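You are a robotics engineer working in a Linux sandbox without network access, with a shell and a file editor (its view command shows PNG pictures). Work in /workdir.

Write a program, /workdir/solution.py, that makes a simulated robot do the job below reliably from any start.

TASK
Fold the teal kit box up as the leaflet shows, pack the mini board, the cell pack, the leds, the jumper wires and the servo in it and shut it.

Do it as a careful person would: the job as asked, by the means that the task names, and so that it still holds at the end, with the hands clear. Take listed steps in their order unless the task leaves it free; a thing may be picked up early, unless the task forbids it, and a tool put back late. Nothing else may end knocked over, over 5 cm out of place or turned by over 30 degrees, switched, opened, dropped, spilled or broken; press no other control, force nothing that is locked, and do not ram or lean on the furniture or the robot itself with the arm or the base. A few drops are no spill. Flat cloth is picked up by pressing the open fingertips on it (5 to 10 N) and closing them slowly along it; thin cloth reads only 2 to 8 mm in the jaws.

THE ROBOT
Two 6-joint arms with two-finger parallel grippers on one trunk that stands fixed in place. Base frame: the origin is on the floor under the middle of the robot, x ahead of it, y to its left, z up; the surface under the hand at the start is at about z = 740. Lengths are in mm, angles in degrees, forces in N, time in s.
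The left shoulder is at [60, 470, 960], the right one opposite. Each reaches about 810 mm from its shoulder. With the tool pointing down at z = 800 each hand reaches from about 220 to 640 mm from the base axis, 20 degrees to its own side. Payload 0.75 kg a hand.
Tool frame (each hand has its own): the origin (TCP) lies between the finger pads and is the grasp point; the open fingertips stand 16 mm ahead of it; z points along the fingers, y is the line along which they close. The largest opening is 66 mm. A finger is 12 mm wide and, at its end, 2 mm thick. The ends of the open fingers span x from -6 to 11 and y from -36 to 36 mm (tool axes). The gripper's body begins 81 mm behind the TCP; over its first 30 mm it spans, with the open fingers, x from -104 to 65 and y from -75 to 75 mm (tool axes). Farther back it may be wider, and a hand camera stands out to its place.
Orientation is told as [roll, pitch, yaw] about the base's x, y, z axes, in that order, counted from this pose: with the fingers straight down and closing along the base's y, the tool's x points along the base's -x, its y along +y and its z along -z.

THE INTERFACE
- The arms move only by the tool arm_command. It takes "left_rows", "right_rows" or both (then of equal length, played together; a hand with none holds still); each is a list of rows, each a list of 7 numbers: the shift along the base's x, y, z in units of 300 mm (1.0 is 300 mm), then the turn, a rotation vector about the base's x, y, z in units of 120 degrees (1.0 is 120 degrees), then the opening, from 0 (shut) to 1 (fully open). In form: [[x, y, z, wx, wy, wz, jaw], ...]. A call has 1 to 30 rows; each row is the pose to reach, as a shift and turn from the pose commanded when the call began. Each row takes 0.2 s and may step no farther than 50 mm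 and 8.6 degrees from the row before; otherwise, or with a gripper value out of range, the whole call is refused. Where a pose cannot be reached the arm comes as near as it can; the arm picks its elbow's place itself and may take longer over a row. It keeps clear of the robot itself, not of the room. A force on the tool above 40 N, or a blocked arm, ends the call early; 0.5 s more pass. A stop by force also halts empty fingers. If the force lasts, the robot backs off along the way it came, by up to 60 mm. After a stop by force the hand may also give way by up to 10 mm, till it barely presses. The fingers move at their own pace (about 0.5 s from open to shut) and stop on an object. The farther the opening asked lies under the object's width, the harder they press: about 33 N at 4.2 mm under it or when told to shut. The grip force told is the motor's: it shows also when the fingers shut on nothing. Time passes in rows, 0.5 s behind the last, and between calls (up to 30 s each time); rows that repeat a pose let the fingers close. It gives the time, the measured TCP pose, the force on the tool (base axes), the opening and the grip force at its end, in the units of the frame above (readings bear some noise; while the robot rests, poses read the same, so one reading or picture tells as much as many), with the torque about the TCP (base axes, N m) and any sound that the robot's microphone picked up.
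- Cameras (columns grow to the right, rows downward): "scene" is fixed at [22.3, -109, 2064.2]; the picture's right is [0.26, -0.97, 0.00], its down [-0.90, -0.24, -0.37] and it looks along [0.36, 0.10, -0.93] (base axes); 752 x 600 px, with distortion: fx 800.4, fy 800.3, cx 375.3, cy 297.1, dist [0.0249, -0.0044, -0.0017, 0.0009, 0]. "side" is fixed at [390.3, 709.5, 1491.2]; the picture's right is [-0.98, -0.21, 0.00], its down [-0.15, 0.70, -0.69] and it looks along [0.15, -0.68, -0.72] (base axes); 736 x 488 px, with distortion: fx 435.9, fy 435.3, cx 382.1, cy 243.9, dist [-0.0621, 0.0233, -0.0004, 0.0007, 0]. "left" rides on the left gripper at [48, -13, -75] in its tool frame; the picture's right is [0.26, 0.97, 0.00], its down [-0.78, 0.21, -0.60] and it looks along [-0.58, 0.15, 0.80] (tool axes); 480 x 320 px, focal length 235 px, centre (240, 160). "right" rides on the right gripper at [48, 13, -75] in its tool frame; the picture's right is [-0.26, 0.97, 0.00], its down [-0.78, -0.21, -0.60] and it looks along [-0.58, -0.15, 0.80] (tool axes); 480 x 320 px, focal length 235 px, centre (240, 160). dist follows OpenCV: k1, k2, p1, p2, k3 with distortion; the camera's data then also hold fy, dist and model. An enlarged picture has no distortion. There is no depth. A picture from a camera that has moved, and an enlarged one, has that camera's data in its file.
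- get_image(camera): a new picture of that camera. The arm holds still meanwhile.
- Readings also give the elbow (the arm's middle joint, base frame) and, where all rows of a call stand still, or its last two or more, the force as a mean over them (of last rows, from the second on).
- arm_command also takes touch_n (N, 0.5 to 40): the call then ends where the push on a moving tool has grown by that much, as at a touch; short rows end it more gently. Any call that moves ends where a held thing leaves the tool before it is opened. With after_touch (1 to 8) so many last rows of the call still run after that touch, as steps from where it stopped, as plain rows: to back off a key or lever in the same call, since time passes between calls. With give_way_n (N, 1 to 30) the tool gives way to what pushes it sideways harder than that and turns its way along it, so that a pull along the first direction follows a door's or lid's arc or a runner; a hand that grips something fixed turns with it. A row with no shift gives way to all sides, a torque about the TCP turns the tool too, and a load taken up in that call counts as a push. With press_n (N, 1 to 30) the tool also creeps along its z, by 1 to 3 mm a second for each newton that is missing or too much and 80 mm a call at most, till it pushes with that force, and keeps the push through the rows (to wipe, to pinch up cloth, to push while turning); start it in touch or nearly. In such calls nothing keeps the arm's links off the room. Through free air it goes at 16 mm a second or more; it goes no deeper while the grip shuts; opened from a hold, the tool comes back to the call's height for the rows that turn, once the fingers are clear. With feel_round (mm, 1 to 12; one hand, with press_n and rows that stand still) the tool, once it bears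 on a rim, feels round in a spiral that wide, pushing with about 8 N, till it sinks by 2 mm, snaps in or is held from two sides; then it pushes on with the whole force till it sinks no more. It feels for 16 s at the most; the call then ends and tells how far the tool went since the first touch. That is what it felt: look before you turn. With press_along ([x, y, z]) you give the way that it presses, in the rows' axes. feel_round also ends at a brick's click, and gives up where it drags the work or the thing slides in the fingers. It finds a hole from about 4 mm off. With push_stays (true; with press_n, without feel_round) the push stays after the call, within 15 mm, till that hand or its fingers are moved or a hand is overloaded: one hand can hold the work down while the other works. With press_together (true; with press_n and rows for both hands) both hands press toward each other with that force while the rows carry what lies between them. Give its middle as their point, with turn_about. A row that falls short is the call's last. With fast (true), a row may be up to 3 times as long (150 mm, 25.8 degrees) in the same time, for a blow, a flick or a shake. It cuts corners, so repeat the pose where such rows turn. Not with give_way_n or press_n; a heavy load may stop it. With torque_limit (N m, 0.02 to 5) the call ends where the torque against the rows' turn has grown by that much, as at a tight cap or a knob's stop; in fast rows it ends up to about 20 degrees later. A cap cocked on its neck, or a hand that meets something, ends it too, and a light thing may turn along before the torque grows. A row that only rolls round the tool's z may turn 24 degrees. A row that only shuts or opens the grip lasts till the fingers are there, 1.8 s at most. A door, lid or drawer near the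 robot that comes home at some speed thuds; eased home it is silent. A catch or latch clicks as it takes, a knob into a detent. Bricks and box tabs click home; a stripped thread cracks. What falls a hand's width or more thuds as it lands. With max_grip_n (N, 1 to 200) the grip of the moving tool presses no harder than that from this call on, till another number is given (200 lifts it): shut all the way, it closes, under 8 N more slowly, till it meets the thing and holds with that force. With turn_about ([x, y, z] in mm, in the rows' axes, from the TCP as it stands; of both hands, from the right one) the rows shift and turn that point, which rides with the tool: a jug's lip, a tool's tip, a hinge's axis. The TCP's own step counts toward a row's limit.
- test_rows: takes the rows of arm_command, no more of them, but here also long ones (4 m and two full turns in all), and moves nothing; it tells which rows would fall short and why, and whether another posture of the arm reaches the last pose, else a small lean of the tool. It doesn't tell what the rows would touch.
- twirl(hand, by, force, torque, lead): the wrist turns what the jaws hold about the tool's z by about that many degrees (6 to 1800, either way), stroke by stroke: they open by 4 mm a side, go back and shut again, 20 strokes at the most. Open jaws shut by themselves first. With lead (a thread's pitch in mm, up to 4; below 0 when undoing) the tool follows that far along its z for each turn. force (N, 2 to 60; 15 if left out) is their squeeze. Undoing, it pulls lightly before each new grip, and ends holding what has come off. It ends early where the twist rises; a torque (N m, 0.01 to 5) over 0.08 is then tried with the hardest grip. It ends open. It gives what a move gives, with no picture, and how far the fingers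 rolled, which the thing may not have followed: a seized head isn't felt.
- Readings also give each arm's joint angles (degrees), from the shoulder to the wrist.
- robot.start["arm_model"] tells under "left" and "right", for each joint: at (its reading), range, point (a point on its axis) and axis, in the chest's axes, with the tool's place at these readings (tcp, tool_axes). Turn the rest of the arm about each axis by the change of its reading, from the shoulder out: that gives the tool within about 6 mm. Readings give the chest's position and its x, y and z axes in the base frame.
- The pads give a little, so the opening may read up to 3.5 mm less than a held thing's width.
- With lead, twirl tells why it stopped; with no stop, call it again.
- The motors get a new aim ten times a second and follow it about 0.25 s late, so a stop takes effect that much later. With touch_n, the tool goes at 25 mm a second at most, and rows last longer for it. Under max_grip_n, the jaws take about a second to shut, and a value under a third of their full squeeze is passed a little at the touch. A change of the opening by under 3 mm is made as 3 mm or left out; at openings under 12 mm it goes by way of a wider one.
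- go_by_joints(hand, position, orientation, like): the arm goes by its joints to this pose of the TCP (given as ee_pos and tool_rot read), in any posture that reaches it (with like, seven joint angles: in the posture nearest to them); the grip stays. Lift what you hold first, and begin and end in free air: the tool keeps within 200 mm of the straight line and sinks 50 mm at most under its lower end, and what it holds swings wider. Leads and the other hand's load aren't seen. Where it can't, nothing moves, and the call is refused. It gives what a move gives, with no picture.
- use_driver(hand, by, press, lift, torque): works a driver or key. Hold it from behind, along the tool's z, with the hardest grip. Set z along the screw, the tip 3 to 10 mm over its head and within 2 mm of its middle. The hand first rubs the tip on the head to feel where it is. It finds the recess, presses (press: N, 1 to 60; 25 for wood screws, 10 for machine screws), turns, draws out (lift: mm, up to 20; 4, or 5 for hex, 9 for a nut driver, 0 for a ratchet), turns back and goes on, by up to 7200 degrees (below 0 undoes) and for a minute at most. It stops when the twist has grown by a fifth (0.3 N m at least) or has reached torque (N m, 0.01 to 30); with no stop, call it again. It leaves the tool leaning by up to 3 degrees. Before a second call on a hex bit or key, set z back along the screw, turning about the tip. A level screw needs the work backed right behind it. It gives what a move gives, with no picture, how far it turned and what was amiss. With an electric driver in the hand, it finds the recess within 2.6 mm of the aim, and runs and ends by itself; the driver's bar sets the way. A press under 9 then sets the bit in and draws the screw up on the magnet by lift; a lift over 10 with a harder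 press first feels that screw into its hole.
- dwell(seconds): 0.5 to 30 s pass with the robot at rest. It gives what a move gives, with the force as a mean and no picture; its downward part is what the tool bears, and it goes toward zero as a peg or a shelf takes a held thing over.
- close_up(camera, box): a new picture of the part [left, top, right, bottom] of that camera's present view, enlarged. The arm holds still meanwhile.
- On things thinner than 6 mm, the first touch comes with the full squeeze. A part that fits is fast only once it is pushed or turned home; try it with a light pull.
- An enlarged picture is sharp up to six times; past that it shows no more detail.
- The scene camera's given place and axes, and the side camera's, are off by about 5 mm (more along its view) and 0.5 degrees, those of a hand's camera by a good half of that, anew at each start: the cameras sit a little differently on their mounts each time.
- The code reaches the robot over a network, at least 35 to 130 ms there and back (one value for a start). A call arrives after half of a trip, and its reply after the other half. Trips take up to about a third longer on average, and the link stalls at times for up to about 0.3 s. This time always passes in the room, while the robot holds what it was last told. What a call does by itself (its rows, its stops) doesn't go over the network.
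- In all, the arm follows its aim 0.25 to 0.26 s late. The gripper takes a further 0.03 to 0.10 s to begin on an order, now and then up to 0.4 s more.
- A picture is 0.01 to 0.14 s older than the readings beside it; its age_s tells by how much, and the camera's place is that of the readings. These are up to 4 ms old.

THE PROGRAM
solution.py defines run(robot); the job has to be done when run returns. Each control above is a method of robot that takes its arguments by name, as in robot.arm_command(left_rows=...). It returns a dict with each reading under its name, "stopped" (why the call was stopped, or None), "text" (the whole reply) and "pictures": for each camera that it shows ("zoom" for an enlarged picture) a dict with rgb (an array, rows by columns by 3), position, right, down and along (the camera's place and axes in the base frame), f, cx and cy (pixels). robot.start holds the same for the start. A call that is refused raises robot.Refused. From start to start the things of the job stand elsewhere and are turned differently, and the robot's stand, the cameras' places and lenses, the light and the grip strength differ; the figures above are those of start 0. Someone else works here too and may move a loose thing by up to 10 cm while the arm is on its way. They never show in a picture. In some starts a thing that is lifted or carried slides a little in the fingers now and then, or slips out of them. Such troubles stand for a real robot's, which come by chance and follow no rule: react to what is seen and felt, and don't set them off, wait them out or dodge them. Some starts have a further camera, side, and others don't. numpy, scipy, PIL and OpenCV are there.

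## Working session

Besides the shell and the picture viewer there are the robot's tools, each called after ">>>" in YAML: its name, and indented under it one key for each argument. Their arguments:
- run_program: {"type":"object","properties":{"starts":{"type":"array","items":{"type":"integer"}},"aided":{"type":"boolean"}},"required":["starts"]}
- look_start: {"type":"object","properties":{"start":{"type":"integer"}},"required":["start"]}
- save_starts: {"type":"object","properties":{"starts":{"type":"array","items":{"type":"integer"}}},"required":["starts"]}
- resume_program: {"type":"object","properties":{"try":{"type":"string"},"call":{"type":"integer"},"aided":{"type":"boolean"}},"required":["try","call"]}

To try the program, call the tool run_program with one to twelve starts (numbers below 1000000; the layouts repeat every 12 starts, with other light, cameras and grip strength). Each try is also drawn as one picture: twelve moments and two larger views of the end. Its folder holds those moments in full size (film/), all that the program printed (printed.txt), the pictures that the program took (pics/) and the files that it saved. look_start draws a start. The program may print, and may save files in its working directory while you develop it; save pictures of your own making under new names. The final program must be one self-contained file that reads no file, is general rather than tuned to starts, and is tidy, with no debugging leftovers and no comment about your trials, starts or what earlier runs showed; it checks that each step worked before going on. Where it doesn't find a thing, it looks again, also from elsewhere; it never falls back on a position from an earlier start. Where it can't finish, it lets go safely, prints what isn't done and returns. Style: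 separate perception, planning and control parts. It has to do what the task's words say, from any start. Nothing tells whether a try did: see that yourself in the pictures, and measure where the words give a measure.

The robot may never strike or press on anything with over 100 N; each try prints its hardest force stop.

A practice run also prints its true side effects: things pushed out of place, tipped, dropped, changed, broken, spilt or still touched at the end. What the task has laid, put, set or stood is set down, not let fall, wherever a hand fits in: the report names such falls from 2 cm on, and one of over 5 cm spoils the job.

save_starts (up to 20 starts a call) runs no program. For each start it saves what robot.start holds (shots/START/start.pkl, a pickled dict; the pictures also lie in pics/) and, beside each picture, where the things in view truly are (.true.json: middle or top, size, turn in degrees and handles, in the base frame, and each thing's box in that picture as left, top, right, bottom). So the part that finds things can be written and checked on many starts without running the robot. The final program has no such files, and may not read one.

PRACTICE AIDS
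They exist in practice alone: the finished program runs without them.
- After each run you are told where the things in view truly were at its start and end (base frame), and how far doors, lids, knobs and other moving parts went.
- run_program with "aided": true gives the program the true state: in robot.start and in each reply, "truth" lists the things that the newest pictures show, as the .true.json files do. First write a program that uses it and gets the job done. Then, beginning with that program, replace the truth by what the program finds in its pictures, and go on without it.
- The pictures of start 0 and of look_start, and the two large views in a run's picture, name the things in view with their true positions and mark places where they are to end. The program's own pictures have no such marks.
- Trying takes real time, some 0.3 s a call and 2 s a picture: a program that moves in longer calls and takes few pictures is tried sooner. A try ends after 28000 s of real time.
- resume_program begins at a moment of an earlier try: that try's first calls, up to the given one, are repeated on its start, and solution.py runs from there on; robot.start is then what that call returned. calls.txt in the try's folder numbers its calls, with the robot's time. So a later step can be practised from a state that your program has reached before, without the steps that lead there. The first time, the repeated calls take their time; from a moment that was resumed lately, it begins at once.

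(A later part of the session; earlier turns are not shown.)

```bash
cd /workdir && cat solution.py && cat dev/fold.py && cat dev/x.py
```

```text
import sys; sys.path.insert(0,'/workdir/dev')
from fold import *
@experiment
def run(d):
    d.n=173;d.calib(6)
    B=place(d,Frame(395,-135,0),8,pts={'left':(0,200),'right':(0,0)},az=0)
    for s in(-1,1): d.move(left=Aim(B.at(100*s,330,140)));wing(d,s)
    d.move(left=Aim(B.at(0,380,140)));tuck(d)
    shut(d)
from x import *
def lean(B,u,v,closing):
    """Tool axes with the hand leaning so many degrees toward +u and +v, closing along an azimuth."""
    return tool_axes(-B.dir(np.tan(np.radians(u)),np.tan(np.radians(v)),1),B.dir(cos(closing),sin(closing),0))
def corner(R): return 5*abs(R[2,0])+2*abs(R[2,1])
def other(h): return 'left' if h=='right' else 'right'
def across(h): return 0 if h=='left' else 180
def side(h): return 1 if h=='left' else -1
def ang(d,n): return d.T.get('teal kit box '+n,{}).get('now',0)
def go(d,h,P,R,jaw=0,safe=130):
    """Up, across and down to P."""
    a=d.arms[h];z=max(TABLE+safe,P[2]);up=a.aim.tip.copy();up[2]=max(up[2],z)
    over=np.r_[P[:2],z]
    if up[2]>a.aim.tip[2]+1 or a.aim.force.any(): d.move(**{h:Aim(up,force=0)})
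    try:
        r=a.rows([a.aim.toward(Aim(over,R,jaw,0),k) for k in np.linspace(0,1,20)])
        ok=np.abs(r[-1][2]-a.model.joints(over,R)[0]).max()<1 and min(abs(x[2][4]) for x in r)>8
    except Trouble: ok=False
    if not ok: d.jump(h,over,R)
    d.move(speed=200,spin=40,**{h:[Aim(over,R,jaw),Aim(P)]})
def hold(d,h,B,u,v,R,force=14,safe=130):
    go(d,h,B.at(u,v,14+corner(R)),R,0,safe)
    d.move(speed=30,**{h:[Aim(B.at(u,v,corner(R)+1.5)),Aim(force=-force*Z)]})
def release(d,h,up=100):
    a=d.arms[h];a.adopt();d.move(**{h:[Aim(force=0),Aim(a.tip-a.R[:,2]*up)]})
def drag(d,B,goal,pts={'left':(0,200),'right':(0,-165)},az=90):
    for h,(u,v) in pts.items(): hold(d,h,B,u,v,lean(B,-6,12 if h=='left' else -18,az if h=='right' else 90),7)
    B=d.truebox();loc={h:B.local(d.arms[h].tip) for h in pts}
    for G in goal:
        for h in pts: d.arms[h].adopt()
        T={h:G.at(loc[h]) for h in pts}
        d.move(speed=60,**{h:[Aim(force=unit(T[h]-d.arms[h].tip+1e-6)*4.5-7*Z),Aim(T[h])] for h in pts})
    for n in range(3):
        E={h:(T[h]-d.arms[h].tip)*[1,1,0] for h in pts}
        if max(map(np.linalg.norm,E.values()))<2: break
        d.move(speed=60,**{h:Aim(d.arms[h].aim.tip+E[h]*1.2) for h in pts})
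    for h in pts: d.arms[h].adopt()
    d.move(**{h:[Aim(force=0),Aim(d.arms[h].tip+(40 if az==90 else 90)*Z)] for h in pts})
    if DRY: d.box=G
    B=d.truebox();out('dragged',n,B.origin,B.yaw)
    return B
def lift_edge(d,h,E,inw,width,R,N,peak,stiff,press=18,safe=80):
    """Friction-lift of a flat flap by its edge E. Gives True if the finger kept its hold."""
    a=d.arms[h];o=other(h)
    off=R[:,1]*np.sign(R[:,1]@inw)*33+Z*corner(R)
    go(d,h,E-inw*7+Z*10+off,R,66,safe)
    d.move(speed=30,**{h:Aim(E-inw*7-Z*1+off,force=-2*Z)});z=(a.tip-off)[2]-TABLE;down=Z
    if z<-4.8: down=0*Z;d.move(speed=30,**{h:Aim(E-inw*7-Z*3+off,force=0)})
    d.move(speed=30,**{h:Aim(a.aim.tip+inw*7,force=inw*5-down)});a.adopt()
    d.move(**{h:Aim(force=inw*N-down),o:Aim(force=-inw*N*.7-press*Z)});p=a.tip
    def arc(t):
        ft=min(t,20)*stiff
        return Aim(p+inw*width*(1-cos(t))+Z*width*sin(t),force=inw*(N*cos(t)+ft*sin(t))+Z*(-N*sin(t)+ft*cos(t)))
    d.move(**{h:[arc(t) for t in np.linspace(0,peak,11)[1:]]});e=(a.tip-a.aim.tip)@inw;ok=e<12
    d.log(f'lift {z:.1f} {d.box.local(p-off)} e{e:.0f}',h[0]);high=a.tip[2]-off[2]-TABLE
    d.move(**{h:[Aim(a.aim.tip-inw*8,force=0),Aim(E-inw*5+Z*max(20,high*.8)+off)],o:Aim(force=-14*Z)})
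    return ok
def sweep_over(d,h,H,inw,width,R,top,k,start=16,forces=(11,14,17,20,23,26)):
    """Take a raised flap with hinge point H over to the angle top and come back."""
    a=d.arms[h];o=other(h);y=R[:,1]*np.sign(R[:,1]@inw)
    P=H-inw*(width+6)+y*33+Z*corner(R);d.move(**{h:[Aim(P+Z*28,R),Aim(P),Aim(P+inw*6,force=inw*3)]})
    def at(t,f):
        low=np.interp(t,[16,90,120],[13,15,10]);jaw=np.interp(t,[50,100,140],[66,40,30])
        F=inw*f*(1 if t<90 else sin(t))+Z*f*(.3*cos(t) if t<90 else cos(t))
        P=H-inw*(1.5+width*cos(t))+Z*(width*sin(t)-low) if t<=90 else H-inw*(1.5*sin(t)+(width-low)*cos(t))+Z*((width-low)*sin(t)-1.5*cos(t))
        return Aim(P+y*jaw/2+Z*corner(R),jaw=jaw,force=F),Aim(force=-inw*(F@inw)*.7-14*Z)
    def sweep(ts,fs):
        p=[at(t,f) for t,f in zip(ts,fs)];d.move(**{h:[x[0] for x in p],o:[x[1] for x in p]})
    need=lambda t:np.maximum(3.5,k*(.44*np.array(t)+8))
    def felt():
        p=a.tip-y*a.aim.jaw/2-Z*corner(R)-H
        return np.degrees(np.arctan2(p[2],-p@inw)+np.arcsin(1.5/np.hypot(p[2],p@inw)))
    ts=np.linspace(start,138,14);sweep(ts,need(ts));t=138
    for f in forces:
        ok=True
        if felt()>top-4 or np.linalg.norm(a.force)>33: break
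        t=min(felt()+10,top);sweep([t],[f]);d.log(f'press {f} {felt():.0f}',h[0])
    if ok: ts=np.linspace(t-10,80,8);sweep(ts,np.maximum(0,(ts-90)*.1))
    d.move(**{h:Aim(np.r_[a.aim.tip[:2],TABLE+85],force=0),o:Aim(force=-12*Z)});d.log('free',h[0])
    return ok
def least(a,make,points,start=0,spare=10):
    for t in range(start,50,2):
        R=make(t)
        if all(a.can_reach(p,R,spare) for p in points): break
    return R,t
def side_wall(d,B,s,top=164):
    """s=-1 near wall (right hand), s=+1 far wall (left hand)."""
    h='left' if s>0 else 'right';o=other(h);a=d.arms[h];lu=5 if s>0 else 11
    for N in(9.5,11,8,9.5):
        B=d.truebox();v=58*s
        hold(d,o,B,-32*s,v*.8,lean(B,0,-32*s,-90*s),18,85)
        for n in range(2):
            B=d.truebox()
            R,t=least(a,lambda t:lean(B,lu*s,t*s,across(h)),[B.at(124*s,v,0),B.at(112*s,v,35)]);out('side lean',t)
            ok=lift_edge(d,h,B.at(149.5*s,v,0),B.dir(-s,0,0),58,R,N,40,.27);d.log('rest',h[0])
            if ok: break
        hold(d,o,B,-50*s,-32*s,lean(B,-6*s,-22*s,across(h)),16,20);B=d.truebox();v=45*s
        R,t=least(a,lambda t:lean(B,(lu+2)*s,t*s,across(h)),[B.at(124*s,v,0),B.at(124*s,v,40),B.at(40*s,v,45)],16)
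        if sweep_over(d,h,B.at(91.5*s,v,1.5),B.dir(-s,0,0),58,R,top,.1) or DRY: break
        go(d,h,B.at(130*s,100*s,100),R,66,100)
    return d.truebox()
def place(d,G,tol=6,**k):
    for n in range(3):
        B=d.truebox()
        if np.linalg.norm(B.origin-G.origin)<tol and abs(B.yaw-G.yaw)<2.5: break
        drag(d,B,[G],**k)
    return d.truebox()
def ear(d,B,s,f,wall=87):
    """s: side, f=-1 front (right hand), +1 back (left hand)."""
    h='left' if f>0 else 'right';o=other(h);a=d.arms[h]
    R,sl=least(a,lambda t:lean(B,0,t*f,across(h)),[B.at(s*u,f*v,z) for u,v,z in[(110,125,10),(110,125,70),(20,55,10),(95,40,28),(90,45,70)]],20)
    y=R[:,1]*np.sign(R[:,1]@B.dir(s,0,0))
    def at(t,r,z,gap,jaw,finger,force=0):
        e=B.dir(-s*sin(t),f*cos(t),0);n=B.dir(-s*cos(t),-f*sin(t),0)
        return Aim(B.at(s*(91.5+z*cos(wall)),f*78.3,z)+e*r-n*gap-finger*y*(jaw/2+1),jaw=jaw,force=n*force)
    go(d,h,at(0,34,12,52,66,1).tip,R,66,70);d.log(f'ear lean {sl}',h[0])
    d.move(speed=80,**{h:[at(t,46,12,np.interp(t,[0,90],[0,8]),np.interp(t,[60,100],[66,20]),1,2+t*.012) for t in(-30,-15,0,15,30,45,60,75,90,105)]});d.log('105',h[0])
    d.move(speed=80,**{h:[at(t,46,12,10,20,1,0) for t in(90,70,50)]+[Aim(at(50,46,12,14,20,1).tip-R[:,2]*58)]})
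    hh=28;P=at(42,42,hh,16,66,-1).tip
    d.move(**{h:[Aim(P-R[:,2]*42,jaw=66),Aim(P)]})
    d.move(speed=80,**{h:[at(t,42,hh,9,66,-1,(t-56)*.06) for t in(60,75,90,105,120)]})
    P=B.at(s*(91.5+hh*cos(wall)),f*(78.3-34),hh)
    d.move(speed=40,**{h:[Aim(P+B.dir(-s*10,0,0),jaw=44,force=0),Aim(P+B.dir(-s*4,0,0),jaw=12)]},hold=2);d.log('pinch',h[0])
    d.move(speed=80,**{h:[Aim(P+B.dir(-s*16,0,0),jaw=56),Aim(P+B.dir(-s*16,f*20,46)),Aim(P+B.dir(-s*12,f*70,50))]});d.log('off',h[0])
def chain(fw,wt,iw,r):
    p=np.array([-81.5,1.5]);a=180
    for t,l in((fw,58.1),(wt,6.9),(iw,r)): a-=t;p=p+l*np.array([cos(a),sin(a)])
    return p+2.5*np.array([-sin(a),cos(a)])
def front(d):
    h='right';o='left';a=d.right;B=d.truebox()
    hold(d,o,B,0,-103,lean(B,0,38,180),16);B=d.truebox()
    for N in(9,10.5,8,9):
        ok=lift_edge(d,h,B.at(0,-201.5,0),B.dir(0,1,0),60,lean(B,0,-12,90),N,46,.2);d.log('rest','r');B=d.truebox()
        if ok: break
    def at(v,z,psi,jaw,fv=0,fz=0):
        R=lean(B,-14*np.clip(1-psi/35,0,1),-psi,90)
        return Aim(B.at(0,v,z)+R[:,1]*jaw/2,R,jaw,B.dir(0,fv,fz)),Aim(force=B.dir(0,-.7*fv,-16))
    def run(tag,*P):
        p=[at(*x) for x in P];d.move(speed=90,**{h:[x[0] for x in p],o:[x[1] for x in p]});d.log(tag,'r')
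    run('under',(-222,40,35,0),(-212,3,35,0),(-196,3,35,0,3))
    run('crease',*[(-142-47*cos(t)-2*sin(t),4+47*sin(t)-2*cos(t),35,0,3*sin(t),3*cos(t)) for t in range(15,131,15)])
    run('back',(-150,70,35,0),(-195,85,45,0))
    release(d,o,70);hold(d,o,B,0,42,lean(B,0,24,180),16,70);B=d.truebox()
    run('low',(-205,50,55,66),(-185,14,55,66),(-165,3,55,66),(-138,3,55,66,3))
    arc=lambda t,r:(-81.5-r*cos(t)-2.5*sin(t),1.5+r*sin(t)-2.5*cos(t))
    run('30',*[arc(t,57)+(55,66,3,2*cos(t)) for t in(10,20,30)])
    run('88',*[arc(t,55)+(94-t,66,4*sin(t),2*cos(t)) for t in(45,60,75,88)])
    run('off',arc(75,57)+(12,66),(-112,112,12,66),(-165,125,30,30))
    for s in(-1,1):
        R=lean(B,-10,-20,180);P=B.at(s*91.5,-35,44)-B.dir(s*33,0,0)
        d.move(right=[Aim(P+B.dir(s*14,-10,90),R,66),Aim(P+B.dir(s*14,0,0))]);d.move(speed=40,right=[Aim(P-B.dir(s*2,0,0),force=B.dir(-s*2,0,0))]);d.log('nudge','r')
        d.move(right=[Aim(P+B.dir(s*14,0,0),force=0),Aim(P+B.dir(s*14,-10,90))]);d.log('nudged','r')
    def up(v,z,v0,z0,*f): return (v0,z0,np.degrees(np.arctan2(z-z0,v-v0)),np.hypot(v-v0,z-z0))+f
    run('on',up(-150,130,-180,105),up(-150,90,-180,62),up(-123,87,-160,52,2))
    run('a',up(-93,93,-133,53,2,-1))
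    run('b',up(-69,91,-109,51,2,-1))
    run('c',up(-46,83,-84,42,4,-1))
    run('d',up(-38,66,-82,40,4,-3))
    run('e',up(-37,52,-82,36,3,-4))
    run('f',up(-41,38,-82,30,2,-4))
    run('g',up(-52,22,-82,20,2,-3))
    run('h',up(-58,10,-83,10,3,-1))
    run('V1',(-82,9,0,12,4),(-82,9,0,7,4),(-82,9,0,7,4))
    run('re',(-83,9,-5,26,4),(-83,9,-5,26,4))
    run('V2a',(-82,9,-5,12,4),(-82,9,-5,7,4))
    run('V2b',(-82,9,0,7,6))
    run('V2c',(-82,9,5,7,8))
    run('V2d',(-82,9,10,7,8))
    run('open',(-90,14,0,30),(-90,90,0,30))
    d.park(h);release(d,o);d.park(o);d.log('front done');d.zoom('scene',B.at(0,0,30),300)

def wing(d,s):
    h='left';o='right';a=d.left;lu=6 if s>0 else 9;v=218
    for N in(9.5,11,8,9.5):
        B=d.truebox()
        hold(d,o,B,-45*s,v-12,lean(B,0,-35,90 if s<0 else 270),18,85)
        for n in range(2):
            B=d.truebox()
            R,t=least(a,lambda t:lean(B,lu*s,t,180),[B.at(112*s,v,0),B.at(100*s,v,35)]);out('side lean',t)
            ok=lift_edge(d,h,B.at(136.8*s,v,0),B.dir(-s,0,0),49.5,R,N,44,.27);d.log('rest',h[0])
            if ok: break
        B=d.truebox()
        R,t=least(a,lambda t:lean(B,(lu+2)*s,t,180),[B.at(112*s,v,0),B.at(112*s,v,40),B.at(40*s,v,45)],16,6)
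        if sweep_over(d,h,B.at(87.3*s,v+27,1.5),B.dir(-s,0,0),49.5,R,176,.1,forces=(6,7,8,10,12)) or DRY: break
        go(d,h,B.at(130*s,v+40,100),R,66,100)
    release(d,o,60)
def tuck(d):
    h='left';o='right';a=d.left;B=d.truebox()
    hold(d,o,B,0,215,lean(B,0,-35,270),16,90);B=d.truebox()
    for N in(9.5,11,8,9.5):
        ok=lift_edge(d,h,B.at(0,342,0),B.dir(0,-1,0),49.5,lean(B,0,12,90),N,50,.27);d.log('rest','l');B=d.truebox()
        if ok: break
    def at(v,z,psi,jaw,fv=0,fz=0):
        R=lean(B,0,psi,90)
        return Aim(B.at(0,v,z)-R[:,1]*jaw/2,R,jaw,B.dir(0,-fv,fz)),Aim(force=B.dir(0,.7*fv,-16))
    def run(tag,*P):
        p=[at(*x) for x in P];d.move(speed=90,**{h:[x[0] for x in p],o:[x[1] for x in p]});d.log(tag,'l')
    run('under',(362,40,35,0),(352,3,35,0),(337,3,35,0,3))
    run('crease',*[(292.5+38*cos(t)+3.5*sin(t),1.5+38*sin(t)-2*cos(t),35,0,4*sin(t),4*cos(t)) for t in range(15,106,15)])
    run('back',(315,45,35,0),(360,60,45,0))
    release(d,o,70);hold(d,o,B,0,0,lean(B,0,-24,0),16,110);B=d.truebox()
    arc=lambda t,r:(81.5+r*cos(t)+2.5*sin(t),1.5+r*sin(t)-2.5*cos(t))
    run('low',(355,50,55,66),(335,9,55,66),(304,9,55,66))
    run('30',*[arc(t,219)+(55,66,0,1) for t in(6,12,20,32)])
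    run('under',arc(18,225)+(55,66),(310,5,55,66),(275,5,55,66))
    run('55',*[arc(t,192)+(55,66,1,1) for t in(10,20,30,42,55)])
    run('90',*[arc(t,197)+(48,66,1,0) for t in(68,80,98)])
    run('off',arc(75,197)+(50,66),arc(55,195)+(55,66),arc(35,200)+(55,66),arc(30,290)+(55,66))
    d.park(h);release(d,o);d.park(o);d.log('back wall done');d.zoom('scene',B.at(0,80,60),420)

def shut(d):
    h='left';o='right';B=d.truebox();RR=lean(B,0,-40,90)
    hold(d,o,B.__class__(*B.origin[:2],B.yaw),0,-78,RR,14,130) if 0 else None
    go(d,o,B.at(0,-78,75),RR,0,130);d.move(speed=30,right=[Aim(B.at(0,-78,62)),Aim(force=-14*Z)])
    def at(v,z,psi,jaw,fv=0,fz=0):
        R=lean(B,0,psi,90)
        return Aim(B.at(0,v,z)-R[:,1]*jaw/2,R,jaw,B.dir(0,-fv,fz))
    def run(tag,*P): d.move(speed=90,left=[at(*x) for x in P]);d.log(tag)
    arc=lambda t,r:(81.5+r*cos(t)+2.5*sin(t),1.5+r*sin(t)-2.5*cos(t))
    lid=lambda t,r:(81.5-r*sin(t)+3.5*cos(t),59.6+r*cos(t)+3.5*sin(t))
    P=at(*arc(30,290),55,66);go(d,h,P.tip,P.R,66,200)
    run('under',arc(33,192)+(55,66),arc(45,192)+(55,66))
    run('90',*[arc(t,197)+(50,66,1,0) for t in(55,68,80,90)])
    run('15',lid(8,125)+(45,20,1),lid(18,110)+(45,0,1))
    run('35',lid(35,95)+(45,0,2,-1))
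    run('48',lid(48,85)+(45,0,2,-2))
    d.right.adopt();d.move(right=[Aim(force=0),Aim(B.at(0,-100,90)),Aim(B.at(0,-135,135))])
    run('62',lid(62,85)+(45,0,1,-2))
    c=np.array([-53.5,131])
    for t in(105,130,150,168):
        p=c+38*np.array([-sin(t),cos(t)])+2*np.array([-cos(t),-sin(t)])*-1*-1
        d.move(speed=60,right=Aim(B.at(0,*p),force=B.dir(0,np.interp(t,[105,168],[0,4]),0)));d.log(f'tuck {t}')
    for L,z in((68,80),(74,69),(80,69)):
        d.move(speed=40,left=at(*lid(L,85),45,0,1,-4),right=Aim(B.at(0,-64,z)));d.log(f'L {L}')
    d.move(right=[Aim(B.at(0,-100,85),force=0),Aim(B.at(0,-140,120))]);d.log('right off')
    run('90',lid(91,85)+(45,0,2,-8))
    run('up',lid(75,85)+(45,0),lid(30,90)+(45,0))
    d.park(h);d.park(o);d.call('dwell',seconds=10);d.zoom('scene',B.at(0,0,60),300)
    d.move(left=Aim(B.at(0,100,170),lean(B,0,40,90)));d.log('end');d.park(h)
"""experiment helpers on top of src/*"""
import glob,pickle,os,time
for _f in sorted(glob.glob('/workdir/src/[a-y]*.py')): exec(compile(open(_f).read(),_f,'exec'))
np.set_printoptions(precision=1,suppress=True,linewidth=200)
SHORT={'left side':'LS','right side':'RS','left front ear':'LFE','right front ear':'RFE','left back ear':'LBE','right back ear':'RBE','front wall':'FW','wall top':'WT','inner wall':'IW','back wall':'BW','lid':'LID','left lid wing':'LW','right lid wing':'RW','lid flap':'LF'}
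q6=lambda q:np.delete(q,2)
DRY=os.getcwd()=='/tmp/dry'
def out(*a):
    with open('log.txt','a') as f: print(*a,file=f)
class XRig(Rig):
    def __init__(s,robot):
        s.kept={};s.said={};s.worst={};s.T={};s.now={};s.n=0;s.views={c:View(p) for c,p in robot.start.get('pictures',{}).items()};super().__init__(robot);s.note(robot.start)
    def note(s,r):
        s.now={t['name']:t for t in r.get('truth',[])} or s.now;s.T.update(s.now)
    def call(s,control,**k):
        s.keep();s.n+=1;r=super().call(control,**k);s.note(r)
        if DRY:
            for h,a in s.arms.items(): a.q=q6(k['like']) if k.get('hand')==h else a.wanted
        return r
    def keep(s):
        s.kept[s.n]={h:(a.told,(a.aim.tip,a.aim.R,a.aim.jaw,a.aim.force),a.wanted,a.drag,a.model.errors) for h,a in s.arms.items()}
    def restore(s,run,n):
        s.n=n;s.truebox()
        if DRY: return s.calib(6)
        s.kept={k:v for k,v in pickle.load(open(glob.glob(f'/workdir/runs/{run:03d}_*/kept.pkl')[0],'rb')).items() if k<=n}
        for h,a in s.arms.items(): a.told,aim,a.wanted,a.drag,a.model.errors=s.kept[n][h];a.aim=Aim(*aim)
    def truebox(s):
        if DRY and hasattr(s,'box'): return s.box
        b=s.T['teal kit box'];yaw=b['yaw'];c=np.array(b['centre'])
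        e=[(np.linalg.norm(np.array(t['pivot'])-c),t) for n,t in s.now.items() if n[13:] in('front wall','back wall','left side','right side')]
        A=[];W={'front wall':(0,-81.5),'back wall':(0,81.5),'left side':(-91.5,0),'right side':(91.5,0)}
        P=np.array([(0,0)]+[W[t['name'][13:]] for _,t in e],float);Q=np.array([c[:2]]+[t['pivot'][:2] for _,t in e])
        if len(P)>2:
            p,q=P-P.mean(0),Q-Q.mean(0);y2=np.degrees(np.arctan2((p[:,0]*q[:,1]-p[:,1]*q[:,0]).sum(),(p*q).sum()));yaw=np.clip(y2,yaw-.5,yaw+.5)
        o=Q.mean(0)-about_z(yaw)[:2,:2]@P.mean(0);s.box=Frame(o[0],o[1],yaw);return s.box
    def state(s):
        b=s.T.get('teal kit box')
        if not b: return ''
        d=s.box.local(b['centre'])
        o=f"box {d[0]:.0f},{d[1]:.0f},{d[2]:.0f} y{b['yaw']-s.box.yaw:.0f} t{b['tilt']:.0f} " if max(abs(d[0]),abs(d[1]),abs(d[2]-1.5),abs(b['yaw']-s.box.yaw),b['tilt'])>1.4 else ''
        for n,t in sorted(s.now.items()):
            if 'now' in t and n.startswith('teal') and abs(t['now']-s.said.get(n,0))>.9: s.said[n]=t['now'];o+=f"{SHORT.get(n[13:],n[13:])}={t['now']:.0f} "
        return o
    def log(s,msg='',hs='lr'):
        if DRY:
            lim={'plat':35,'table':6,'reach':15,'lim':8,'q5':10,'leaf':20,'ands':35}
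            out(msg,' '.join(f'{k}={v:.0f}' for k,v in s.worst.items() if v<lim[k[1:]]),s.where if s.worst.get('hands',99)<35 else '');s.worst={};return
        o=f"{s.n} {msg}";f=lambda v,k=0:','.join(f'{x:.{k}f}' for x in v)
        for h in hs:
            a=s.left if h=='l' else s.right
            o+=f" |{h.upper()} {f(s.box.local(a.tip),1)} e {f((a.tip-a.aim.tip)@s.box.R)} F {f(a.force@s.box.R)}"+(f" w{a.width}" if a.width>a.aim.jaw+1 else '')
        extra=[l for l in s.heard.replace('time_s','\ntime_s').split('\n') if l and not l.startswith(('time_s','left_','right_','chest','left joints','right joints','taken')) and 'f, cx' not in l];s.heard=''
        out(o,'|',s.state(),' '.join(extra)[:160])
    def _send(s,rows,options):
        if DRY:
            import col
            n=len(next(iter(rows.values())))
            for i in range(n):
                C={}
                for h,a in s.arms.items():
                    aim,q=(rows[h][i][1],rows[h][i][2]) if h in rows else (a.aim,a.wanted)
                    el,wr,_,_=a.model.chain.links(q);C[h]=np.vstack([col.hand(aim.tip,aim.R,aim.jaw),col.forearm(el,wr)])
                    if h in rows:
                        B=col.hand(aim.tip,aim.R,aim.jaw,20)
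                        for k,v in(('plat',col.platform(C[h])),('table',B[:,2].min()-740),('reach',a.model.joints(aim.tip,aim.R,q)[1]),('lim',joint_margin(q)),('q5',abs(q[4])),('leaf',(600+(C[h][:,2]-740)*.53-C[h][:,0]).min())):
                            s.worst[h[0]+k]=min(s.worst.get(h[0]+k,999),v)
                g,pt=col.gap(C['left'],C['right'])
                if g<s.worst.get('hands',999): s.worst['hands']=g;s.where=s.box.local(pt) if hasattr(s,'box') else pt
        n=super()._send(rows,options)
        if DRY:
            for a in s.arms.values(): a.q=a.wanted
        return n
    def zoom(s,cam,P,mm=200):
        if cam not in s.views: s.views[cam]=View(s.call('get_image',camera=cam)['pictures'][cam])
        v=s.views[cam];q=v.project(P);hw=mm/2*v.focal[0]/v.depth(P);H,W=v.rgb.shape[:2];hh=hw*H/W
        x=np.clip(q[0],hw,W-hw);y=np.clip(q[1],hh,H-hh)
        return s.call('close_up',camera=cam,box=[int(x-hw),int(y-hh),int(x+hw),int(y+hh)])['pictures']['zoom']
    def shot(s,h):
        v=View(s.call('get_image',camera=h)['pictures'][h]);a=s.arms[h];p,R=a.read_pose
        return v,a.q.copy(),((v.place-p)@R,R.T@v.axes)
    def park(s,h): s.jump(h,[330,430 if h=='left' else -430,1000],DOWN)
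    def calib(s,key):
        box=s.truebox();f=f'/workdir/dev/cal_{key}.pkl'
        s.park('left');s.park('right')
        if os.path.exists(f):
            for h,e in pickle.load(open(f,'rb')).items(): s.arms[h].model.errors=e;s.arms[h].adopt()
            return
        allshots={}
        for h,g in(('left',1),('right',-1)):
            a=s.arms[h];shots=[];nat=-55*g
            for u,v,z,tu,tv,roll in[(-40,90,130,0,.2,-60),(-60,60,110,.3,.6,-80),(40,60,120,.5,.3,-50),(60,20,110,.1,.9,-20),(-20,40,140,-.3,.8,0),(-80,0,120,-.2,.3,20),(0,20,130,.4,.5,50),(60,40,110,.6,.6,80),(-60,-20,110,.2,1,30),(0,0,100,0,.6,-30)]:
                for extra in np.arange(0,200,15):
                    P=box.at(u,v*g,z)+[-extra*.5,extra*g*.7,0];R=tool_axes([tu,-g*tv,-1],about_z(nat+roll*g)@Y)
                    if a.can_reach(P,R,15): break
                else: continue
                s.move(speed=200,spin=40,**{h:Aim(P,R,66)});shots.append(s.shot(h))
            t=time.time();out('cal',h,calibrate_arm(a.model,shots,box),a.model.errors,time.time()-t);a.adopt();s.park(h);allshots[h]=shots
        if os.getcwd()!='/tmp/dry':
            pickle.dump({h:a.model.errors for h,a in s.arms.items()},open(f,'wb'))
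            pickle.dump((allshots and {h:[(v.rgb,q,m) for v,q,m in x] for h,x in allshots.items()},box.origin,box.yaw),open(f'/workdir/dev/shots_{key}.pkl','wb'))
    def touch(s,h,depth,force):
        a=s.arms[h];s.shift(h,-depth*Z,speed=25);a.adopt();s.move(**{h:Aim(force=-force*Z)})
def experiment(f):
    def run(robot):
        import traceback
        d=XRig(robot)
        try: f(d)
        except Exception as e: out('ERR',repr(e),' < '.join(f'{x.name}:{x.lineno}' for x in traceback.extract_tb(e.__traceback__)[::-1]))
        d.keep();pickle.dump(d.kept,open('kept.pkl','wb'))
    return run
```

```bash
cd /workdir && cat src/a_base.py src/c_control.py
```

```text
import re

import cv2
import numpy as np
from scipy.spatial.transform import Rotation

# ======================================================================== geometry helpers

TABLE = 740.0
X, Y, Z = np.eye(3)
DOWN = np.diag([-1.0, 1.0, -1.0])
HANDS = ("left", "right")


class Trouble(Exception):
    """A step could not be done."""


def unit(v):
    v = np.asarray(v, float)
    return v / np.linalg.norm(v)


def turn(rotvec):
    """Rotation matrix of a rotation vector in degrees."""
    return cv2.Rodrigues(np.radians(np.asarray(rotvec, float)))[0]


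def rotvec(R):
    return Rotation.from_matrix(R).as_rotvec(degrees=True)


def cos(a):
    return np.cos(np.radians(a))


def sin(a):
    return np.sin(np.radians(a))


def about_y(a):
    c, s = cos(a), sin(a)
    return np.array([[c, 0, s], [0, 1, 0], [-s, 0, c]])


def about_z(a):
    c, s = cos(a), sin(a)
    return np.array([[c, -s, 0], [s, c, 0], [0, 0, 1]])


def wrap(a, period=360.0):
    return (a + period / 2) % period - period / 2


def tool_axes(along, closing):
    """Tool orientation with the fingers along one direction, closing nearest to another."""
    z = unit(along)
    y = unit(np.asarray(closing, float) - np.dot(closing, z) * z)
    return np.stack([np.cross(y, z), y, z], 1)


def from_rpy(angles):
    return Rotation.from_euler("xyz", angles, degrees=True).as_matrix() @ DOWN


def to_rpy(R):
    return Rotation.from_matrix(R @ DOWN).as_euler("xyz", degrees=True)


class Frame:
    """A level frame on the table, given by x, y and a turn about the vertical."""

    def __init__(self, x, y, yaw):
        self.origin = np.array([x, y, TABLE], float)
        self.yaw = float(yaw)
        self.R = about_z(yaw)

    def at(self, *p):
        return self.origin + self.dir(*p)

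    def dir(self, *d):
        return np.asarray(d[0] if len(d) == 1 else d, float) @ self.R.T

    def local(self, p):
        return (np.asarray(p, float) - self.origin) @ self.R

    def moved(self, du, dv, dyaw=0.0):
        return Frame(*self.at(du, dv, 0)[:2], self.yaw + dyaw)


# ======================================================================== arm kinematics

UPPER_ARM, FOREARM, HAND_LENGTH, ELBOW_BEND = 305.94, 300.0, 200.0, 11.31
TIP = 16.0
OPENING = 66.0
JOINT_MIN = np.array([-175, -104, 2, -175, -105, -175.0])
JOINT_MAX = np.array([175, 70, 178, 175, 126, 175.0])


class Chain:
    """The arm as its motors read it: joint angles to the TCP and back."""

    def __init__(self, hand):
        self.sign = -1 if hand == "left" else 1
        self.shoulder = np.array([60.0, -470.0 * self.sign, 960.0])

    def links(self, q):
        """Elbow, wrist, tool orientation and the six joint axes."""
        waist = about_z(self.sign * q[0])
        elbow = self.shoulder + UPPER_ARM * (waist @ about_y(q[1] + ELBOW_BEND))[:, 2]
        fore = waist @ about_y(q[1] + q[2])
        rolled = fore @ about_z(self.sign * q[3])
        R = rolled @ about_y(q[4]) @ about_z(self.sign * q[5])
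        axes = np.array([self.sign * Z, waist[:, 1], waist[:, 1], self.sign * fore[:, 2],
                         rolled[:, 1], self.sign * R[:, 2]])
        return elbow, elbow + FOREARM * fore[:, 2], R, axes

    def forward(self, q):
        _, wrist, R, _ = self.links(q)
        return wrist + HAND_LENGTH * R[:, 2], R

    def inverse(self, p, R, near=None):
        """Joint angles for a TCP pose, and the reach to spare (mm)."""
        d = p - HAND_LENGTH * R[:, 2] - self.shoulder
        spare = UPPER_ARM + FOREARM - np.linalg.norm(d)
        r = UPPER_ARM + FOREARM - max(spare, 1e-3)
        waist = np.degrees(np.arctan2(d[1], d[0]))
        line = np.degrees(np.arctan2(np.hypot(d[0], d[1]), d[2]))
        upper = line - np.degrees(np.arccos((UPPER_ARM ** 2 + r * r - FOREARM ** 2) / (2 * UPPER_ARM * r)))
        fore = line + np.degrees(np.arccos((FOREARM ** 2 + r * r - UPPER_ARM ** 2) / (2 * FOREARM * r)))
        M = (about_z(waist) @ about_y(fore)).T @ R
        pitch = np.degrees(np.arccos(np.clip(M[2, 2], -1, 1)))
        rolls = np.degrees([np.arctan2(M[1, 2], M[0, 2]), np.arctan2(M[2, 1], -M[2, 0])])
        shoulder = upper - ELBOW_BEND
        options = []
        for flip in (0, 180):
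            a, b = wrap(self.sign * (rolls + flip))
            q = np.array([self.sign * waist, shoulder, fore - shoulder, a, -pitch if flip else pitch, b])
            if near is not None:
                q[[3, 5]] = near[[3, 5]] + wrap(q[[3, 5]] - near[[3, 5]])
            options.append(q)
        if near is None:
            return min(options, key=lambda q: abs(q[3]) + 0.4 * abs(q[5]) + 1000 * (joint_margin(q) < 4)), spare
        return min(options, key=lambda q: np.abs(q - near).sum()), spare

    def statics(self, q):
        """Jacobian of the fingertips (m per rad) and the levers of the links' weights."""
        elbow, wrist, R, axes = self.links(q)
        tip = wrist + (HAND_LENGTH + TIP) * R[:, 2]
        pivots = np.array([self.shoulder, self.shoulder, elbow, wrist, wrist, wrist])
        out = about_z(self.sign * q[0])[:, 0]
        levers = np.array([elbow - self.shoulder, wrist - elbow, HAND_LENGTH * R[:, 2]]) @ out / 300
        return np.cross(axes, tip - pivots).T / 1000, levers


class ArmModel:
    """Where the hand and its camera truly are for given joint readings.

    The errors are joint offsets (6), the shoulder's place (6), the camera's mount (6) and flex (2).
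    """

    SPREAD = np.array([2.0] * 6 + [10, 10, 5, 0.5, 0.5, 1] + [3, 3, 4, 0.4, 0.4, 0.4] + [0.5, 0.5])

    def __init__(self, hand):
        self.chain = Chain(hand)
        self.errors = np.zeros(len(self.SPREAD))

    def _offsets(self, q, e):
        lever = self.chain.statics(q)[1]
        return e[:6] + [0, e[18] * (lever @ [1, 0.6, 0.2]), e[19] * (lever @ [0, 1, 0.35]), 0, 0, 0]

    def tcp(self, q, errors=None):
        e = self.errors if errors is None else errors
        p, R = self.chain.forward(q + self._offsets(q, e))
        base = turn(e[9:12])
        return self.chain.shoulder + e[6:9] + base @ (p - self.chain.shoulder), base @ R

    def tip(self, q):
        p, R = self.tcp(q)
        return p + TIP * R[:, 2], R

    def camera(self, q, mount, errors=None):
        """Place and axes of the hand's camera; mount is its given place and axes in the tool frame."""
        e = self.errors if errors is None else errors
        p, R = self.tcp(q, e)
        return p + R @ (mount[0] + e[12:15]), R @ turn(e[15:18]) @ mount[1]

    def joints(self, tip, R, near=None):
        """Joint readings that put the fingertips at a true pose, and the reach to spare."""
        e, base = self.errors, turn(self.errors[9:12])
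        p = self.chain.shoulder + base.T @ (tip - TIP * R[:, 2] - self.chain.shoulder - e[6:9])
        q, spare = self.chain.inverse(p, base.T @ R, None if near is None else near + e[:6])
        return q - self._offsets(q - e[:6], e), spare


def joint_margin(q):
    return min((q - JOINT_MIN).min(), (JOINT_MAX - q).min())


# ======================================================================== control

DEAD_BAND = np.array([0.29, 0.68, 0.47, 0.2, 0.15, 0.3])      # joint friction, degrees
STIFFNESS = np.array([85, 200, 180, 45, 150, 10.0])           # N m per radian
SAG = np.array([[0, 0, 0], [1.0, 0.3, 0.5], [0, 0.3, 0.9], [0, 0, 0], [0, 0, 0], [0, 0, 0]])
ROW_TIME = 0.2


class Aim:
    """A way point: fingertips' middle, tool axes, opening (mm) and the force to exert (N).

    What is left out stays as it was.
    """

    def __init__(self, tip=None, R=None, jaw=None, force=None):
        self.tip = None if tip is None else np.asarray(tip, float)
        self.R = R
        self.jaw = jaw
        self.force = None if force is None else np.zeros(3) + force

    def after(self, last):
        return Aim(*(getattr(last, k) if getattr(self, k) is None else getattr(self, k)
                     for k in ("tip", "R", "jaw", "force")))

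    def toward(self, other, share):
        return Aim(self.tip + share * (other.tip - self.tip),
                   turn(share * rotvec(other.R @ self.R.T)) @ self.R,
                   self.jaw + share * (other.jaw - self.jaw),
                   self.force + share * (other.force - self.force))


class Arm:
    """One arm: its latest readings, what is wanted of it and what it was last told."""

    def __init__(self, name, reading):
        self.name = name
        self.model = ArmModel(name)
        self.read(reading)
        self.trim = np.zeros(6)
        self.drag = np.zeros(6)
        self.told = self.model.chain.forward(self.q)
        self.aim = Aim(jaw=OPENING, force=0)
        self.adopt()

    def read(self, reading):
        rough = np.delete(reading[self.name + "_joint angles"], 2)
        self.q = rough
        self.width = reading[self.name + "_width"]
        self.force = np.array(reading[self.name + "_ft_force"])
        self.read_pose = np.array(reading[self.name + "_ee_pos"]), from_rpy(reading[self.name + "_tool_rot"])

    @property
    def tip(self):
        return self.model.tip(self.q)[0]

    @property
    def R(self):
        return self.model.tip(self.q)[1]

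    def adopt(self):
        """Take the place where the hand has got to as the one wanted."""
        self.aim = Aim(self.tip, self.R).after(self.aim)
        self.wanted = self.q.copy()

    def can_reach(self, tip, R, spare=8.0):
        q, left = self.model.joints(tip, R)
        return left > spare and joint_margin(q) > 4 and abs(q[4]) > 6

    def setpoint(self, q, drag, force):
        """The pose to command so that the soft joints come to q, moving against friction."""
        J, levers = self.model.chain.statics(q)
        lead = DEAD_BAND * drag - SAG @ levers + np.degrees(J.T @ force / STIFFNESS)
        return self.model.chain.forward(q + lead + self.trim)

    def rows(self, aims):
        """For each aim: the pose to command, the aim itself, its joints and their direction of travel."""
        rows, q, drag = [], self.wanted, self.drag
        for aim in aims:
            new, spare = self.model.joints(aim.tip, aim.R, q)
            if spare < 1 or joint_margin(new) < 1:
                raise Trouble(f"the {self.name} hand cannot reach {np.round(aim.tip)}")
            drag, q = np.clip(drag + (new - q) / 0.1, -1, 1), new
            rows.append((self.setpoint(q, drag, aim.force), aim, q, drag))
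        return rows


class Rig:
    """The robot's controls, in true coordinates."""

    def __init__(self, robot):
        self.robot = robot
        self.arms = {h: Arm(h, robot.start) for h in HANDS}
        self.left, self.right = self.arms["left"], self.arms["right"]
        self.reply = robot.start
        self.heard = ""

    def call(self, control, **arguments):
        self.reply = getattr(self.robot, control)(**arguments)
        if "left_ee_pos" in self.reply:
            for arm in self.arms.values():
                arm.read(self.reply)
        self.heard += self.reply.get("text", "")
        return self.reply

    def jump(self, hand, tip, R):
        """Go by the joints through free air; this also makes the commanded pose known."""
        arm = self.arms[hand]
        q, _ = arm.model.joints(np.asarray(tip, float), R)
        p, told = arm.model.chain.forward(q)
        self.call("go_by_joints", hand=hand, position=p.tolist(), orientation=to_rpy(told).tolist(),
                  like=np.insert(q, 2, 0).tolist())
        arm.told, arm.drag, arm.trim = (p, told), np.zeros(6), np.zeros(6)
        arm.aim = Aim(force=0).after(arm.aim)
        arm.adopt()

    def move(self, speed=130.0, spin=35.0, hold=0, options=None, **paths):
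        """Lead one or both hands through way points, given as left=... and right=..., in step."""
        paths = {h: p if isinstance(p, list) else [p] for h, p in paths.items()}
        fine = {h: [] for h in paths}
        last = {h: self.arms[h].aim for h in paths}
        for i in range(max(map(len, paths.values()))):
            goal = {h: p[min(i, len(p) - 1)].after(last[h]) for h, p in paths.items()}
            need = max(max(np.linalg.norm(goal[h].tip - last[h].tip) / speed,
                           np.linalg.norm(rotvec(goal[h].R @ last[h].R.T)) / spin,
                           np.linalg.norm(goal[h].force - last[h].force) / 20) for h in paths)
            n = max(1, int(np.ceil(need / ROW_TIME - 1e-6)))
            for h in paths:
                fine[h] += [last[h].toward(goal[h], k / n) for k in range(1, n + 1)]
            last = goal
        rows = self._within_limits({h: self.arms[h].rows(fine[h]) for h in paths})
        rows = {h: r + r[-1:] * hold for h, r in rows.items()}
        while any(rows.values()):
            done = self._send({h: r[:30] for h, r in rows.items()}, options or {})
            rows = self._within_limits({h: r[done:] for h, r in rows.items()})

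    def _within_limits(self, rows):
        """Split rows that step farther than the interface allows."""
        out = {h: [] for h in rows}
        before = {h: self.arms[h].told for h in rows}
        for step in zip(*rows.values()):
            shifts = {h: (r[0][0] - before[h][0], rotvec(r[0][1] @ before[h][1].T)) for h, r in zip(rows, step)}
            n = 1 + int(max(max(np.linalg.norm(d) / 47, np.linalg.norm(w) / 8.3) for d, w in shifts.values()))
            for h, row in zip(rows, step):
                (p, R), (d, w) = before[h], shifts[h]
                out[h] += [((p + d * k / n, turn(w * k / n) @ R),) + row[1:] for k in range(1, n + 1)]
                before[h] = row[0]
        return out

    def _send(self, rows, options):
        arguments = dict(options)
        for h, part in rows.items():
            p0, R0 = self.arms[h].told
            arguments[h + "_rows"] = [
                np.r_[(p - p0) / 300, rotvec(R @ R0.T) / 120, np.clip(aim.jaw / OPENING, 0, 1)].tolist()
                for (p, R), aim, _, _ in part]
        reply = self.call("arm_command", **arguments)
        stopped = reply["stopped"] or ""
        row = re.search(r"row (\d+)", stopped)
        done = int(row[1]) if row else len(next(iter(rows.values())))
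        for h, part in rows.items():
            arm = self.arms[h]
            arm.told, arm.aim, arm.wanted, arm.drag = part[done - 1]
            if stopped:
                arm.told = arm.setpoint(arm.q, np.array([0, 1, 1, 0, 0, 0]), np.zeros(3))
        if stopped and "left the tool" not in stopped or "out of reach" in reply["text"]:
            for h in rows:
                self.arms[h].adopt()
            raise Trouble(stopped or "out of reach")
        return done

    def shift(self, hand, by, **how):
        self.move(**{hand: Aim(self.arms[hand].aim.tip + by)}, **how)
```

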